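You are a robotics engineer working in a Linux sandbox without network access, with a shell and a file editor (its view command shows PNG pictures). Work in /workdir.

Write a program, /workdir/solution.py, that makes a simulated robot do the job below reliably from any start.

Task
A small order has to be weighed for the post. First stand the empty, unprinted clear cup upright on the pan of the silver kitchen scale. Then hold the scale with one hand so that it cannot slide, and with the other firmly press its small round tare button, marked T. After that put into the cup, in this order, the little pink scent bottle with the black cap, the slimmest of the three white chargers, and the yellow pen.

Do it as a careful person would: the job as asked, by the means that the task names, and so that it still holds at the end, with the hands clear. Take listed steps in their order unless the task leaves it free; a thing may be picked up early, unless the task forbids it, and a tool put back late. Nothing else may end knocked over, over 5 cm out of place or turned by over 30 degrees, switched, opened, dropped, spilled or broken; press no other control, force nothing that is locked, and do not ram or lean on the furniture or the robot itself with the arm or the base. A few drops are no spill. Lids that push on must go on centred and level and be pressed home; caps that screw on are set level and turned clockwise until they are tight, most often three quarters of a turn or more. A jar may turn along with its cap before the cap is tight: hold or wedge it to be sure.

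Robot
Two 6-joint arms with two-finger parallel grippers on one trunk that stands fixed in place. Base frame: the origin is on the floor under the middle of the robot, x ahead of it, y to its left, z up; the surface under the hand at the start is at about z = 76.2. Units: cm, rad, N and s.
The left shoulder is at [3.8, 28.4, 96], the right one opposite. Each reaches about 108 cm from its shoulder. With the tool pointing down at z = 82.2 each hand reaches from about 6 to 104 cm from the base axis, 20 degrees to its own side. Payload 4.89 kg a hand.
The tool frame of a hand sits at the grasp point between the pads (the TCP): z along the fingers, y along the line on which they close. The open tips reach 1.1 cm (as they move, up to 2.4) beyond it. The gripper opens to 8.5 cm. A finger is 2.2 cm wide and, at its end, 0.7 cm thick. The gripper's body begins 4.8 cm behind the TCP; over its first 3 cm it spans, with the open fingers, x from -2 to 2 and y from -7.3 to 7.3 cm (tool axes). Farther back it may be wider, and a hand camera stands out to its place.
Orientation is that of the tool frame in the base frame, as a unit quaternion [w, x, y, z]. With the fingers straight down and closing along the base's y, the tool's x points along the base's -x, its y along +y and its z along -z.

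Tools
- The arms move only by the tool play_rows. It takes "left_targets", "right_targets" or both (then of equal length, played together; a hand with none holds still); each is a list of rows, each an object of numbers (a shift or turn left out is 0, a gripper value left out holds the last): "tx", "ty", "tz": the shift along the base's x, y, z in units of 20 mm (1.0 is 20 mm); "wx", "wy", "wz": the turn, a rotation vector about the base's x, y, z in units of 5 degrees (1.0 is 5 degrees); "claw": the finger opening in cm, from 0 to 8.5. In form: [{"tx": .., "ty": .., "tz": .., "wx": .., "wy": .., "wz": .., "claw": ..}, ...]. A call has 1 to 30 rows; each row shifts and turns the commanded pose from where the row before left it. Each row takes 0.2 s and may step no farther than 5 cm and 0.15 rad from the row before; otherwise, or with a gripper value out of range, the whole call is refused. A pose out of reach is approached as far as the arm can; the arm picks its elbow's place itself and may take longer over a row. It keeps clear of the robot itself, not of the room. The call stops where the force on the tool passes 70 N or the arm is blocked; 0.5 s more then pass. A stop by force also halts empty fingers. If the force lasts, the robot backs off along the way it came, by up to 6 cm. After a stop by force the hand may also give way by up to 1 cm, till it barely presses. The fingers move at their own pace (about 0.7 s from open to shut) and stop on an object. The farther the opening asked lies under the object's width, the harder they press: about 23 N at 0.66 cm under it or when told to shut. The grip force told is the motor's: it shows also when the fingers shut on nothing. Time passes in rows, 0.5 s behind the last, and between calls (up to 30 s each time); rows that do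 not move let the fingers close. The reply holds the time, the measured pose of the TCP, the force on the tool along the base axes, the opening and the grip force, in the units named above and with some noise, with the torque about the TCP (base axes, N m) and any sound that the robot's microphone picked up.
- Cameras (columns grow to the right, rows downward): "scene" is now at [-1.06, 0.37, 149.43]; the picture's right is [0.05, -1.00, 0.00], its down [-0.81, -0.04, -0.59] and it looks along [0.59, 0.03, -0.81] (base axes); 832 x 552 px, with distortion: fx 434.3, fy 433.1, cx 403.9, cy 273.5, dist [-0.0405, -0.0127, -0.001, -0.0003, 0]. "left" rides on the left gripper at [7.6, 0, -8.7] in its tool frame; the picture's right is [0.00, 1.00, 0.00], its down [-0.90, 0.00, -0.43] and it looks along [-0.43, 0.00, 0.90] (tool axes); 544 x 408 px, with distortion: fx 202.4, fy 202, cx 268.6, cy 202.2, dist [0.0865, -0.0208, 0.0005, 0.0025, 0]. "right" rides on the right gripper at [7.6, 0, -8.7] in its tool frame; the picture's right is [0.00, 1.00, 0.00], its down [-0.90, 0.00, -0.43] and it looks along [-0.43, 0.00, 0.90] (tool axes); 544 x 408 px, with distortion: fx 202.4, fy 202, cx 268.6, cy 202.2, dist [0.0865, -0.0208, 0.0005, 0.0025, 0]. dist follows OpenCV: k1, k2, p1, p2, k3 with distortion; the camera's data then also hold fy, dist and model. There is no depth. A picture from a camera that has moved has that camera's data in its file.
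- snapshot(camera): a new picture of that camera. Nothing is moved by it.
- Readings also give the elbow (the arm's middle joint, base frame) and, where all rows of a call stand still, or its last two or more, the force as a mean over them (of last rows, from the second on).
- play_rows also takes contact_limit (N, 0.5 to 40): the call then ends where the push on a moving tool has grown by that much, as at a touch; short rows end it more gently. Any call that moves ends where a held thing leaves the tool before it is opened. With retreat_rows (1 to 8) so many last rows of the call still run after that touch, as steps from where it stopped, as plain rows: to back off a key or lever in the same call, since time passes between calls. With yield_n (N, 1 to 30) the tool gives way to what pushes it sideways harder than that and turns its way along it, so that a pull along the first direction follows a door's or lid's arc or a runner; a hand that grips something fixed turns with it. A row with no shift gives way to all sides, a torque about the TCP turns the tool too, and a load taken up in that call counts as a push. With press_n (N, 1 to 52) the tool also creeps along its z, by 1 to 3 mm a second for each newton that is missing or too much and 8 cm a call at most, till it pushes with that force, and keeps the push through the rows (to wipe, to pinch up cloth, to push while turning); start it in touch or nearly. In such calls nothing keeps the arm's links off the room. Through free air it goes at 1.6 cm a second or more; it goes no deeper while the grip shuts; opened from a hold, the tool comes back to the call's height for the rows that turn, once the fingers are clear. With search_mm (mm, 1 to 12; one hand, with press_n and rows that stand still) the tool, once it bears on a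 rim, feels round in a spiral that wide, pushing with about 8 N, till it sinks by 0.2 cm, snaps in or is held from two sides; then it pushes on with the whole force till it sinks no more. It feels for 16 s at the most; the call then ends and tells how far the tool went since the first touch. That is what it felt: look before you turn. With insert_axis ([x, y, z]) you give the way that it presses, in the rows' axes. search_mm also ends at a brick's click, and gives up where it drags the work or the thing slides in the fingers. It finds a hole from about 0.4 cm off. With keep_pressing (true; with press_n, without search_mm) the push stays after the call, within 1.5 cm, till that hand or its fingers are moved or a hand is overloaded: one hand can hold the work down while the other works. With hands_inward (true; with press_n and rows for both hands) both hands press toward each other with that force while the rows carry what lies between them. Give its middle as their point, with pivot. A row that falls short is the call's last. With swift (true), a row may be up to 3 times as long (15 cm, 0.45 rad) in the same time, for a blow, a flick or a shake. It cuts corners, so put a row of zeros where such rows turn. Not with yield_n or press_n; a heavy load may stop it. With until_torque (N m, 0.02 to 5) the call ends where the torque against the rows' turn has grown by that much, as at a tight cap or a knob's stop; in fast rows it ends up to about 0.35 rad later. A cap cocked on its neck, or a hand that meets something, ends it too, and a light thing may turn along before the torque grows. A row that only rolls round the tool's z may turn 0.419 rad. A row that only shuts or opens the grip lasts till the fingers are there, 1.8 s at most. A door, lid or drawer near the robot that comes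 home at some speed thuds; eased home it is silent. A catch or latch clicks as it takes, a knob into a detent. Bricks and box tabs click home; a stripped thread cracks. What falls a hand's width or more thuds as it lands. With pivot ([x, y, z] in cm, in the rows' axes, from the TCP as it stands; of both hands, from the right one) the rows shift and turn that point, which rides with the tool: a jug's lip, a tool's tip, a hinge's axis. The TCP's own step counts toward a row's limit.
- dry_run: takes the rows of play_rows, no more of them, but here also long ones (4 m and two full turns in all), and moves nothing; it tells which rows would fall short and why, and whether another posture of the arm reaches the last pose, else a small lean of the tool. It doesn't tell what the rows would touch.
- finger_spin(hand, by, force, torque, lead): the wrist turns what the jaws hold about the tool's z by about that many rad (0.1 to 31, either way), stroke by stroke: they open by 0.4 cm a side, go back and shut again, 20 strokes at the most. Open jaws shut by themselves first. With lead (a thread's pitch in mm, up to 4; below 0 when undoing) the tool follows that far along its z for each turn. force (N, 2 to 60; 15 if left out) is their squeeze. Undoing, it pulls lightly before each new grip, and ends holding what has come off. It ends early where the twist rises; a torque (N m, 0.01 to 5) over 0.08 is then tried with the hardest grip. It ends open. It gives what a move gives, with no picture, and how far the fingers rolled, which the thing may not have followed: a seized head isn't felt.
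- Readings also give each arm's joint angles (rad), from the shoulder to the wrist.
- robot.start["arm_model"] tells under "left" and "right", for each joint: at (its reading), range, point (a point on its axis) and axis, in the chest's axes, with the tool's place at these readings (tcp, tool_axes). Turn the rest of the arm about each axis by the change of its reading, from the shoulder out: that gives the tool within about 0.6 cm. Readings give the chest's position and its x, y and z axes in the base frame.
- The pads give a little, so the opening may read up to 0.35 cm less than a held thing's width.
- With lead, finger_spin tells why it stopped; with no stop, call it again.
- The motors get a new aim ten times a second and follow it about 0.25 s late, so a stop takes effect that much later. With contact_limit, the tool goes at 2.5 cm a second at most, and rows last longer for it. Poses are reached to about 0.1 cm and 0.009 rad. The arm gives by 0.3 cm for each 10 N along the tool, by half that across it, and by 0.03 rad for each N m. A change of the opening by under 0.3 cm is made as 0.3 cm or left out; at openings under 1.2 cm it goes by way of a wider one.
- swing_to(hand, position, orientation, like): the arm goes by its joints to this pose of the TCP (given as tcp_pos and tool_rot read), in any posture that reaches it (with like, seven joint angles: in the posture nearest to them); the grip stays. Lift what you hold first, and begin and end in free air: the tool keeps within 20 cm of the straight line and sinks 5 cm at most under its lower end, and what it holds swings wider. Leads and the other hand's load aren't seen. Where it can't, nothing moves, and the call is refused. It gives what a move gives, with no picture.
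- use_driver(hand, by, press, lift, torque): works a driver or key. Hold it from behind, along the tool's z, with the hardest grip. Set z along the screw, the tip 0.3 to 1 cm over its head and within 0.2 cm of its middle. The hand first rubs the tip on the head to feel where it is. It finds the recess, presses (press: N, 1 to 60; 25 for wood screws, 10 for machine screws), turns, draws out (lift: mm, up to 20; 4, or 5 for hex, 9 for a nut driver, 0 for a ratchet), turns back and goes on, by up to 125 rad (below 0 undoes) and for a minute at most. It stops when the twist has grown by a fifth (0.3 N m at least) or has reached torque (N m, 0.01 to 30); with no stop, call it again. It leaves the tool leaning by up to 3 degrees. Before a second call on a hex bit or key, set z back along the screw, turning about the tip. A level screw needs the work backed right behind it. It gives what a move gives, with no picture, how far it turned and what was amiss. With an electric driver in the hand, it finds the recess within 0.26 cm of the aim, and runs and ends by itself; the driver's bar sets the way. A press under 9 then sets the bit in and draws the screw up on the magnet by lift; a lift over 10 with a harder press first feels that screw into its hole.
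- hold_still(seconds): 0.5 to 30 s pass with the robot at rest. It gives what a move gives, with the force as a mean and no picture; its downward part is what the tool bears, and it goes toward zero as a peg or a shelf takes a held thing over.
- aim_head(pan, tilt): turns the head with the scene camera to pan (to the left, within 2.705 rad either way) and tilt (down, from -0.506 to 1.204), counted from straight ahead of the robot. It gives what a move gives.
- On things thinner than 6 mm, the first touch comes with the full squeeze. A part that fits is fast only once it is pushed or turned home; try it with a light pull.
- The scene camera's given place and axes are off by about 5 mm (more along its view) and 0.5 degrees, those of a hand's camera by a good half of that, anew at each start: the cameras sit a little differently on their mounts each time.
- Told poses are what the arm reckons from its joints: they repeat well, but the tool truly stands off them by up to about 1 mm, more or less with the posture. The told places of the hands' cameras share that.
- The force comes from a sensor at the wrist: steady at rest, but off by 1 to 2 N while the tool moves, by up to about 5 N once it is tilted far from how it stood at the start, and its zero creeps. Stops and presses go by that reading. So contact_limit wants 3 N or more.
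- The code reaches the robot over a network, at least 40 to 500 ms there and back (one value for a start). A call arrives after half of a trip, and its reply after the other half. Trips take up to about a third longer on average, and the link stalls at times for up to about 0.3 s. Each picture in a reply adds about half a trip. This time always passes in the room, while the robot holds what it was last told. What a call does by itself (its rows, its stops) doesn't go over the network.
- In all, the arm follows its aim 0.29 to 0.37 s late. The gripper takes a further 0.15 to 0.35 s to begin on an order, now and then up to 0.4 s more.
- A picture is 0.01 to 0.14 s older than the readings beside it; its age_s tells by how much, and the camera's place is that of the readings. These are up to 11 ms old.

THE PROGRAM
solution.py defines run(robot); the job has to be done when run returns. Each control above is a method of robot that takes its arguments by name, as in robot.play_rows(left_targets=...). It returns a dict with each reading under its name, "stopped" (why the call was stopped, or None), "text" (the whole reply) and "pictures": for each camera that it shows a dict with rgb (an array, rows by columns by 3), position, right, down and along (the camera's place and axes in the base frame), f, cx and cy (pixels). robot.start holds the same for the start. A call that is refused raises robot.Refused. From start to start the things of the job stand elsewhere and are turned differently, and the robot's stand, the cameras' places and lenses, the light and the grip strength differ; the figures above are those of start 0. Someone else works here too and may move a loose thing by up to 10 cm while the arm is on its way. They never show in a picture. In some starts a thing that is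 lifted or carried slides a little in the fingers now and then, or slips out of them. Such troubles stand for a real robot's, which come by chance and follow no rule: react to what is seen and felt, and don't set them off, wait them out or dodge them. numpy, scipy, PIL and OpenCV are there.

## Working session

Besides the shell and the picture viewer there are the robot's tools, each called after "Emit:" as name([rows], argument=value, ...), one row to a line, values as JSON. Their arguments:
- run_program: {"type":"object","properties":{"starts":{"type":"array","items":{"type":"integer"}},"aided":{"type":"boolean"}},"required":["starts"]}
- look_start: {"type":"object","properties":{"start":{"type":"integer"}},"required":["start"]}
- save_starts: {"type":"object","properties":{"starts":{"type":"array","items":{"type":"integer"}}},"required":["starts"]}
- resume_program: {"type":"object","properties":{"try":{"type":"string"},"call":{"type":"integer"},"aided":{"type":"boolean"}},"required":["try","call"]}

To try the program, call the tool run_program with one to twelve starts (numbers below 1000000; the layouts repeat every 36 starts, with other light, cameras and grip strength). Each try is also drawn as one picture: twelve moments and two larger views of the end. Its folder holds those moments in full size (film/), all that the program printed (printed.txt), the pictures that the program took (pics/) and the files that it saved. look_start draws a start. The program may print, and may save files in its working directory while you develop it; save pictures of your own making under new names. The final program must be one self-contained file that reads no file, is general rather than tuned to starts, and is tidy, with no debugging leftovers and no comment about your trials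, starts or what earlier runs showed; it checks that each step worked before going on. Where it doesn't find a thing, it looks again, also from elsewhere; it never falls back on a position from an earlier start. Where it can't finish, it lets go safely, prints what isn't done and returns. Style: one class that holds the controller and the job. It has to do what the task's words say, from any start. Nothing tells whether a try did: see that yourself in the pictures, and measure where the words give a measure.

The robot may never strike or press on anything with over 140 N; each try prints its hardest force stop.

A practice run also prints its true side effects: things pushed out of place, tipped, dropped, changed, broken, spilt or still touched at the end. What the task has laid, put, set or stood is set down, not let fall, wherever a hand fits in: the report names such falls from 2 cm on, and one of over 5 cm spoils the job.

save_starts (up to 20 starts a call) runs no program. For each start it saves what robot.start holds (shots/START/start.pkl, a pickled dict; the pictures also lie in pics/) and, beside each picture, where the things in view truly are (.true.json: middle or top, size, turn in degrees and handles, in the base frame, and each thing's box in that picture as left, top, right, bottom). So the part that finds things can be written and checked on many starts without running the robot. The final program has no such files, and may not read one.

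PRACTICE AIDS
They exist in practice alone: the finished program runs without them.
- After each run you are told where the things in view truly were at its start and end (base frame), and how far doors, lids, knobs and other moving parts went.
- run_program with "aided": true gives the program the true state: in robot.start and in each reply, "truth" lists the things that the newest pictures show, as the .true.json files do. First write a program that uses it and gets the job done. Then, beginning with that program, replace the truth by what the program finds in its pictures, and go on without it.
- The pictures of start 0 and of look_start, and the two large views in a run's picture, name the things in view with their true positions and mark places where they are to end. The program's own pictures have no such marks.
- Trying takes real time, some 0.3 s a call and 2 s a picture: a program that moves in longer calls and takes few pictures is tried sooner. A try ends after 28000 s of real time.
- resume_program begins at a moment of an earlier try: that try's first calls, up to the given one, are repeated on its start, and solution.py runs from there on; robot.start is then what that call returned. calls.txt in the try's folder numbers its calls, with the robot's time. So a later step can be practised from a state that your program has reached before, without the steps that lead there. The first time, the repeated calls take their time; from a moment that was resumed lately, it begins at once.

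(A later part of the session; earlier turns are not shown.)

View /tmp/c.png

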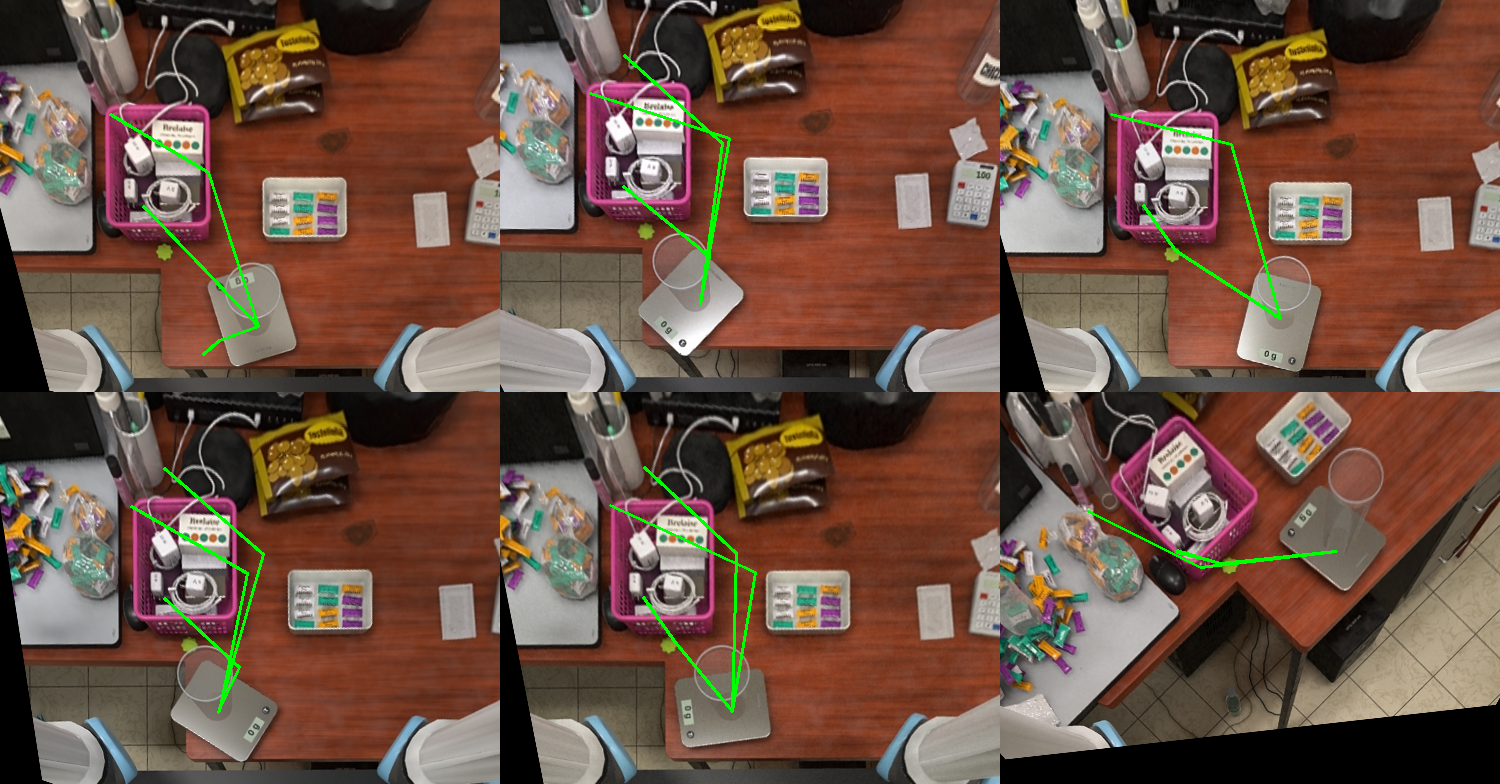

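```bash
cd /workdir && wc -l job.py && sed -n 1,420p job.py
```

```text
1271 job.py
"""Weigh a small order: stand the clear cup on the scale, tare the scale, then fill the cup.

Lengths are in cm and places in the robot's base frame; headings and tilts are in degrees.
A pose is a position and a matrix whose columns are the axes of the thing or tool.
A ball is a row (x, y, z, radius); hands, arms and held things are modelled by balls.
"""
import itertools
from contextlib import suppress
from functools import partial
from types import SimpleNamespace as Record

import cv2
import numpy as np
from scipy import ndimage
from scipy.optimize import least_squares, minimize
from scipy.spatial import cKDTree
from scipy.spatial.distance import cdist
from scipy.spatial.transform import Rotation

UP = np.array([0.0, 0.0, 1.0])
SIDE = {"left": 1, "right": -1}
OTHER = {"left": "right", "right": "left"}
HAND_CAMERA = np.array([7.6, 0.0, -8.7])
WIDE_OPEN = 8.5
TABLE = 76.2
CRUISE = 105.0
TRUNK_EDGE = (16.5, 80.0)  # x and z of the front edge of the plate that the trunk stands on
WORK_AREA = np.array([[14.0, -80.0], [112.0, 80.0]])
TRIES = 6

CUP, SCALE = "clear cup", "scale"
BOTTLE, CHARGER, PEN = "pink scent bottle", "slim white charger", "yellow pen"
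ORDER = (BOTTLE, CHARGER, PEN)

# The cup: its height, the thickness of its floor, and its radii.
CUP_HEIGHT, CUP_FLOOR = 13.35, 0.4
CUP_RIM, CUP_MOUTH, CUP_FOOT = 5.3, 5.0, 3.1

# The scale: places on it, from the middle of its top.
SCALE_TOP = TABLE + 1.8
SCALE_HALF = (8.5, 11.0)
PAN, DISPLAY, BUTTON, CORNER = (0, 1.8, 0), (0, -8.7, 0), (5.4, -8.7, 0.3), (-6.3, -8.7, 0)

# Things as rounded prisms along their own z:
# (half width, half depth, corner radius, bottom, top, shift along y, colour, weight).
PARTS = {
    SCALE: [(*SCALE_HALF, 2.0, -0.3, 0.0, 0, "grey", 1.0)],
    BOTTLE: [(1.25, 1.25, 1.25, -3.0, 3.0, 0, "pink", 1.0), (1.2, 1.2, 1.2, 3.0, 5.2, 0, "dark", 0.5)],
    CHARGER: [(1.0, 1.3, 0.45, -2.15, 2.15, 0, "white", 1.0),
              (0.3, 0.06, 0.03, 2.3, 3.8, -0.63, "white", 0.15),
              (0.3, 0.06, 0.03, 2.3, 3.8, 0.63, "white", 0.15)],
    PEN: [(0.56, 0.56, 0.56, -2.35, 2.35, 0, "yellow", 1.0), (0.5, 0.5, 0.5, -6.0, -2.35, 0, "white", 0.35)],
}
ITEMS = {
    BOTTLE: Record(colour="pink", radius=1.25, ends=(-3.0, 5.2), inset=1.2),
    CHARGER: Record(colour="white", radius=1.3, ends=(-2.2, 3.8)),
    PEN: Record(colour="yellow", radius=0.55, ends=(-13.15, 2.35), inset=2.4),
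}
# The step in a colour map that counts as half an edge.
SOFTNESS = {"pink": 0.8, "yellow": 0.8, "white": 0.15, "dark": 0.4, "grey": 0.6}
# Scores that are believed at once, and scores that are believed if nothing better turns up.
SURE = {CUP: 0.33, SCALE: 0.62, BOTTLE: 0.55, CHARGER: 0.68, PEN: 0.66}
FAIR = {CUP: 0.26, SCALE: 0.55, BOTTLE: 0.36, CHARGER: 0.48, PEN: 0.5}


class Weighing:
    """Controls both arms and their cameras, and does the job."""

    def __init__(self, robot):
        self.robot = robot
        self.state = robot.start
        self.mount = {camera: np.zeros(6) for camera in robot.start["pictures"]}
        self.gain = {}
        self.album = []
        self.scene = None
        self.clouds = []
        self.known = {}
        self.trail = {name: [] for name in SURE}
        self.dead_ends = []
        self.failed_grasps = []
        self.spots_in_cup = []
        self.untared = None
        self.reading = None
        self.load = None

    # ---------------------------------------------------------------- geometry

    @staticmethod
    def unit(vectors):
        return vectors / np.maximum(np.linalg.norm(vectors, axis=-1, keepdims=True), 1e-9)

    @staticmethod
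    def turn(axis, degrees=np.degrees(1)):
        """Rotation about a unit axis, or by a rotation vector if no angle is given."""
        return Rotation.from_rotvec(np.radians(degrees) * np.asarray(axis, float)).as_matrix()

    @staticmethod
    def level(heading):
        angle = np.radians(heading)
        return np.stack([np.cos(angle), np.sin(angle), np.zeros_like(angle)], -1)

    @staticmethod
    def facing(heading, tilt=0):
        """Tool axes with the fingers down, tilted forward along the heading."""
        return Rotation.from_euler("ZY", [heading, -tilt], degrees=True).as_matrix() * [-1, 1, -1]

    @staticmethod
    def apart(first, second):
        return np.linalg.norm(np.asarray(first)[..., :2] - np.asarray(second)[..., :2], axis=-1)

    @staticmethod
    def placed(balls, position, axes):
        return np.c_[balls[:, :3] @ axes.T + position, balls[:, 3]]

    @staticmethod
    def grid(low, high, step, heights):
        spans = np.arange(low[0], high[0], step), np.arange(low[1], high[1], step), heights
        return np.stack(np.meshgrid(*spans, indexing="ij"), -1).astype(np.float32)

    @staticmethod
    def disc(size):
        return cv2.getStructuringElement(cv2.MORPH_ELLIPSE, (int(size) | 1,) * 2)

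    @staticmethod
    def climb(score, steps, effort):
        """The best score near zero, and the arguments that give it."""
        simplex = np.vstack([np.zeros(len(steps)), np.diag(steps)])
        options = {"initial_simplex": simplex, "maxfev": effort, "xatol": 0.008, "fatol": 0.002}
        result = minimize(lambda x: -score(x), simplex[0], method="Nelder-Mead", options=options)
        return -result.fun, result.x

    def frame(self, z_axis, y_axis):
        y_axis = self.unit(y_axis - (y_axis @ z_axis) * z_axis)
        return np.c_[np.cross(y_axis, z_axis), y_axis, z_axis]

    def on_scale(self, place):
        return self.known[SCALE].centre + self.known[SCALE].axes @ place

    def over_scale(self, points):
        return (abs((points - self.known[SCALE].centre) @ self.known[SCALE].axes)[..., :2] < SCALE_HALF).all(-1)

    # ---------------------------------------------------------------- the robot's body

    def pose(self, hand):
        w, x, y, z = self.state[hand + "_tool_rot"]
        return np.array(self.state[hand + "_tcp_pos"], float), Rotation.from_quat([x, y, z, w]).as_matrix()

    @staticmethod
    def shoulder(hand):
        return np.array([6.0, 42.0 * SIDE[hand], 96.0])

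    def arm(self, hand, position, axes):
        """The posture in which an arm holds a tool pose, and whether it can."""
        shoulder, upper, fore = self.shoulder(hand), 42.5, 39.2
        wrist = position - 24.2 * axes[:, 2]
        sweep = np.arctan2(*(wrist - shoulder)[1::-1])
        sweep += SIDE[hand] * np.arcsin(13.4 / max(13.4, self.apart(wrist, shoulder)))
        outward = self.level(np.degrees(sweep))
        link = self.unit(np.cross(axes[:, 2], np.cross(UP, outward)))
        bend = wrist - 10 * link
        twist = np.arctan2(-link @ axes[:, 1], -link @ axes[:, 0])
        out, up = (bend - shoulder) @ outward, (bend - shoulder)[2]
        span = np.hypot(out, up)
        rise = np.arctan2(up, out) + np.arccos(np.clip((upper**2 + span**2 - fore**2) / (2 * upper * span), -1, 1))
        elbow = shoulder + upper * (np.cos(rise) * outward + np.sin(rise) * UP)
        joints = [elbow, shoulder + out * outward + up * UP, bend, wrist]
        clear_of_upper_arms = all(self.apart(point, (-8, 43 * SIDE[hand])) > 33
                                  and self.apart(point, (6, -32 * SIDE[hand])) > 20 for point in (position, wrist))
        fits = 16 < span < 80.3 and abs(twist) < 2.85 and clear_of_upper_arms
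        return Record(fits=fits, sweep=sweep, twist=twist, joints=joints)

    @staticmethod
    def tip(opening):
        """How far the finger tips reach beyond the TCP."""
        return 2.4 - 0.014 * opening**2

    def hand_balls(self, opening):
        tip, half = self.tip(opening), opening / 2
        balls = [(0, 0, z, 4) for z in (-11, -14, -17, -20)] + [(5, 0, -11, 2)]
        for side in (-1, 1):
            balls += [(x, side * (half + 0.35), tip - 0.35, 0.35) for x in (-0.75, 0, 0.75)]
            balls += [(x, side * (half + 0.65), tip - back, 0.6) for x in (-0.5, 0.5) for back in (1.2, 2.2, 3.2)]
            for x in (-1, 1):
                knuckle = (0.6 * x, side * (5 + 0.15 * opening), -6.2 - 0.3 * opening, 1.15)
                balls += list(np.linspace((0.1 * x, side * (half + 1.9), tip - 5.1, 1.15), knuckle, 4))
            balls += [(0, 2.5 * side, -7, 2), (-3.6, 1.5 * side, -10, 2), (8.1, side, -9.8, 2)]
        return np.array(balls)

    def limb_balls(self, hand, position, axes):
        """The shut hand with its wrist and forearm."""
        joints = self.arm(hand, position, axes).joints
        links = np.vstack([np.linspace(*ends, count) for *ends, count in zip(joints, joints[1:], (8, 3, 3))])
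        return np.vstack([self.placed(self.hand_balls(0), position, axes), np.c_[links, np.full(len(links), 6.0)]])

    def hand_for(self, *places):
        return min(SIDE, key=lambda hand: sum(self.apart(place, self.shoulder(hand))**3 for place in places))

    # ---------------------------------------------------------------- motion

    def path(self, hand, start, goal, step):
        """Poses along a straight line. The tool leans over directly, and spins the way round that the wrist allows."""
        leans, headings, turns = [], [], []
        for position, axes in (start, goal):
            leans.append(np.arccos(min(1, -axes[2, 2])) * self.unit(np.cross(axes[:, 2], UP)))
            headings.append(np.degrees(np.arctan2(*(self.turn(-leans[-1]) @ -axes[:, 0])[1::-1])))
            arm = self.arm(hand, position, axes)
            turns.append(np.degrees(arm.sweep + arm.twist))
        headings[1] += 360 * round((turns[1] - turns[0] - headings[1] + headings[0]) / 360)
        angle = np.hypot(np.radians(headings[1] - headings[0]), np.linalg.norm(leans[1] - leans[0]))
        count = int(np.ceil(max(1, np.linalg.norm(goal[0] - start[0]) / step, angle / 0.12))) + 1
        stages = (np.linspace(*ends, count) for ends in ((start[0], goal[0]), leans, headings))
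        return [(position, self.turn(lean) @ self.facing(heading)) for position, lean, heading in zip(*stages)]

    @staticmethod
    def rows(poses):
        rows = []
        for before, after in zip(poses, poses[1:]):
            spin = Rotation.from_matrix(after[1] @ before[1].T).as_rotvec(degrees=True)
            values = np.r_[(after[0] - before[0]) / 2, spin / 5].tolist()
            rows.append(dict(zip(("tx", "ty", "tz", "wx", "wy", "wz"), values)))
        return rows

    def can_go(self, legs, claw):
        """Whether the hands can take these legs (hand, position, axes) in turn, by the robot's own reckoning."""
        if any(hand == failed and np.linalg.norm(position - place) < 3 and np.linalg.norm(axes - turn) < 0.4
               for hand, position, axes in legs for failed, place, turn in self.dead_ends):
            return False
        now, targets = {hand: self.pose(hand) for hand in SIDE}, {hand: [] for hand, _, _ in legs}
        for hand, *goal in legs:
            start, *poses = self.path(hand, now[hand], goal, 4.0)
            rows, now[hand] = self.rows([start] + poses[::-8][::-1]), goal
            for mover in targets:
                targets[mover] += [dict(row if mover == hand else {}, claw=float(claw)) for row in rows]
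        reply = self.robot.dry_run(**{hand + "_targets": rows for hand, rows in targets.items()})
        return "fall short" not in reply["text"]

    def first_feasible(self, options):
        """The cheapest option whose legs the hands can take; the dearer ones are sampled ever more thinly."""
        options = sorted(options, key=lambda option: option.cost)
        for rank in np.unique(np.geomspace(1, len(options), 30).round().astype(int)) if options else ():
            if self.can_go(options[rank - 1].legs, options[rank - 1].claw):
                return options[rank - 1]
        raise RuntimeError("the arms cannot reach the place")

    def play(self, hand, rows, **options):
        """Play rows and tell whether they were stopped; raises if the load has left the fingers."""
        for first in range(0, len(rows), 30):
            self.state = self.robot.play_rows(**{hand + "_targets": rows[first:first + 30]}, **options)
            if self.state["stopped"]:
                break
        load = self.load
        if load and load.hand == hand and (self.state[hand + "_opening"] < 0.3 * load.width
                                           or "held thing left" in str(self.state["stopped"])):
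            self.load = None
            self.trail[load.name].insert(0, self.pose(hand)[0] * [1, 1, 0] + (TABLE + 2) * UP)
            raise RuntimeError(f"the {load.name} slipped out of the fingers")
        return bool(self.state["stopped"])

    def drive(self, hand, position, axes=None, claw=None, step=4.0, **options):
        """Go straight for a pose; gives the distance that is left."""
        start = self.pose(hand)
        rows = self.rows(self.path(hand, start, (position, start[1] if axes is None else axes), step))
        if claw is not None:
            rows[0]["claw"] = float(claw)
        self.play(hand, rows, **options)
        return np.linalg.norm(self.pose(hand)[0] - position)

    def move(self, hand, position, axes=None, claw=None, step=4.0):
        if self.drive(hand, position, axes, claw, step) > 1.5:
            self.dead_ends.append((hand, position, self.pose(hand)[1] if axes is None else axes))
            raise RuntimeError(f"the {hand} hand did not get where it was sent")

    def feel(self, hand, position, step=0.6, force=4):
        """Creep toward a position until something is touched; gives the distance that is left."""
        return self.drive(hand, position, step=step, contact_limit=force)

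    def rise(self, hand, height):
        """Go straight up to a height, or as near to it as the arm reaches."""
        position = self.pose(hand)[0]
        if position[2] < height - 0.5 and self.drive(hand, np.r_[position[:2], height], step=3.0) > 5:
            raise RuntimeError(f"the {hand} hand cannot rise")

    def travel(self, hand, position, axes, claw):
        """Go to a pose from above, over everything on the table."""
        self.rise(hand, CRUISE)
        self.move(hand, np.r_[position[:2], max(CRUISE, position[2])], axes, claw)
        if position[2] < CRUISE:
            self.move(hand, position, axes, step=3.0)

    def parking(self, hand):
        return np.array([48.0, 52.0 * SIDE[hand], 112.0]), self.facing(0)

    def park(self, *hands):
        for hand in hands:
            if np.linalg.norm(self.pose(hand)[0] - self.parking(hand)[0]) > 1:
                self.travel(hand, *self.parking(hand), WIDE_OPEN)

    def grip(self, hand, opening):
        self.play(hand, [{"claw": float(opening)}, {}, {}])
        return self.state[hand + "_opening"]

    # ---------------------------------------------------------------- cameras

    def develop(self, camera, picture):
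        """A view: the picture without distortion, the part of it that is usable, and its place."""
        lens = np.array([[picture["f"], 0, picture["cx"]], [0, picture["fy"], picture["cy"]], [0, 0, 1]])
        height, width = picture["rgb"].shape[:2]
        u, v = cv2.initUndistortRectifyMap(lens, np.array(picture["dist"]), None, lens, (width, height), cv2.CV_32FC1)
        usable = (u > 0) & (u < width - 1) & (v > 0) & (v < height - 1)
        if camera in SIDE:
            between_fingers = (v < 335) & (abs(u - picture["cx"]) < 8 * self.state[camera + "_opening"] - 3)
            usable &= (v < 226) | between_fingers
        rgb = cv2.remap(np.asarray(picture["rgb"], np.uint8), u, v, cv2.INTER_CUBIC, borderMode=cv2.BORDER_REPLICATE)
        told = np.array(picture["position"], float), np.array([picture[key] for key in ("right", "down", "along")])
        view = Record(camera=camera, rgb=rgb, usable=usable.astype(np.float32), lens=lens, told=told, maps={})
        return self.remount(view, self.mount[camera])

    def remount(self, view, mount):
        view.eye = view.told[0] + mount[:3] @ view.told[1]
        view.axes = self.turn(mount[3:]) @ view.told[1]
        return view

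    def look(self, camera):
        return self.develop(camera, self.robot.snapshot(camera=camera)["pictures"][camera])

    @staticmethod
    def project(view, points):
        image = (points - view.eye) @ (view.lens @ view.axes).T
        return (image[..., :2] / np.maximum(image[..., 2:], 1e-3)).astype(np.float32)

    def rays(self, view, pixels):
        return self.unit(np.c_[pixels, np.ones(len(pixels))] @ np.linalg.inv(view.lens).T @ view.axes)

    @staticmethod
    def sample(image, pixels):
        table = np.asarray(pixels, np.float32).reshape(len(pixels), -1, 2)
        return cv2.remap(image, table, None, cv2.INTER_LINEAR).reshape(pixels.shape[:-1])

    def calibrate(self, camera, views):
        """Find how a hand's camera really sits on its mount, from features that its views share."""
        sift = cv2.SIFT_create(1500, contrastThreshold=0.02)
        features = []
        for view in views:
            grey = (255 * (cv2.cvtColor(view.rgb, cv2.COLOR_RGB2GRAY) / 255)**0.7).astype(np.uint8)
            keys, marks = sift.detectAndCompute(grey, cv2.erode(view.usable.astype(np.uint8), np.ones((9, 9))))
            if len(keys) > 1:
                features.append((view, np.array([key.pt for key in keys]) - 0.25, marks))
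        pairs = []
        for (one, pixels, marks), (two, others, other_marks) in itertools.combinations(features, 2):
            found = [best for best, second in cv2.BFMatcher().knnMatch(marks, other_marks, k=2)
                     if best.distance < 0.75 * second.distance]
            pairs.append((one, pixels[[m.queryIdx for m in found]], two, others[[m.trainIdx for m in found]]))

        def misses(mount):
            for view in views:
                self.remount(view, mount)
            return np.concatenate([
                200 * (self.unit(np.cross(two.eye - one.eye, self.rays(one, pixels))) * self.rays(two, others)).sum(1)
                for one, pixels, two, others in pairs])

        mount, spread = self.mount[camera], np.repeat([0.3, 0.005], 3)
        for gate in (6, 1.5):
            good = abs(misses(mount)) < gate
            mount = least_squares(lambda x: np.r_[misses(x)[good], 0.4 * x / spread], mount,
                                  loss="soft_l1", f_scale=0.4, x_scale=spread).x
        self.mount[camera] = mount
        for view in views:
            self.remount(view, mount)

    def balance(self, camera, views):
        """Take a camera's colour cast and brightness from the wooden table top."""
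        pixels = np.vstack([cv2.blur(view.rgb, (3, 3))[view.usable > 0][::7] for view in views]) + 4.0
        pixels = pixels[pixels.max(1) > 50]
        tints, wood = np.log(pixels[:, ::2] / pixels[:, 1:2]), np.array([0.65, -0.35])
        for _ in range(8):
            near = np.linalg.norm(tints - wood, axis=1) < 0.2
            wood = tints[near].mean(0)
        self.gain[camera] = np.exp([0.62 - wood[0], 0, -0.32 - wood[1]]) / np.median(pixels[near, 1])

    def colour(self, view, name):
        """A map of how much each pixel has a colour."""
        if not view.maps:
            smooth = cv2.GaussianBlur(view.rgb.astype(np.float32), (0, 0), 0.5) + 4
            red, green, blue = channels = np.moveaxis(smooth * self.gain[view.camera].astype(np.float32), 2, 0)
            warm, cool, creamy = np.log(red / green), np.log(blue / green), np.maximum(green - blue, 0.01)

            def near(value, middle, spread):
                return 1 / (1 + ((value - middle) / spread)**4)

            view.maps = {
                "pink": near(warm, 0.37, 0.15) * near(cool, 0.16, 0.13) * np.clip(4 * green - 1.2, 0, 1),
                "yellow": (np.clip(creamy / green / 0.75, 0, 1) * near((red - green) / creamy, 0.18, 0.22)
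                           * np.clip((green - 0.7) / 1.7, 0, 1)),
                "white": np.clip(np.log(2 * channels.min(0)) / 2.1, 0, 1.2),
                "dark": np.clip(np.log(1.9 / channels.max(0)) / 1.1, 0, 1),
                "grey": (np.clip((0.45 - (red - blue) / (red + blue)) / 0.35, 0, 1)
                         * np.clip((0.42 - warm) / 0.3, 0, 1)),
                "wood": near(warm, 0.62, 0.25) * near(cool, -0.32, 0.25),
                "light": np.log(2 * blue) / 2.1,
            }
        return view.maps[name]

    def overview(self):
        self.park(*SIDE)
        view = self.look("scene")
        self.balance("scene", [view])
        return view

    def survey(self):
        """Look the table over with both hands' cameras, and calibrate them on the way."""
        self.album = []
        for hand, side in SIDE.items():
            self.park(OTHER[hand])
            views = []
            for x, y, z, heading, tilt in ((54, 28, 110, 0, 10), (62, 8, 108, 55, 12), (76, 14, 113, 35, 28),
                                           (74, 28, 112, 0, 25), (68, 42, 110, -50, 15), (66, 28, 106, -105, 0)):
                self.travel(hand, np.array([x, y * side, z], float), self.facing(heading * side, tilt), WIDE_OPEN)
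                views.append(self.look(hand))
            self.calibrate(hand, views)
            self.balance(hand, views)
```

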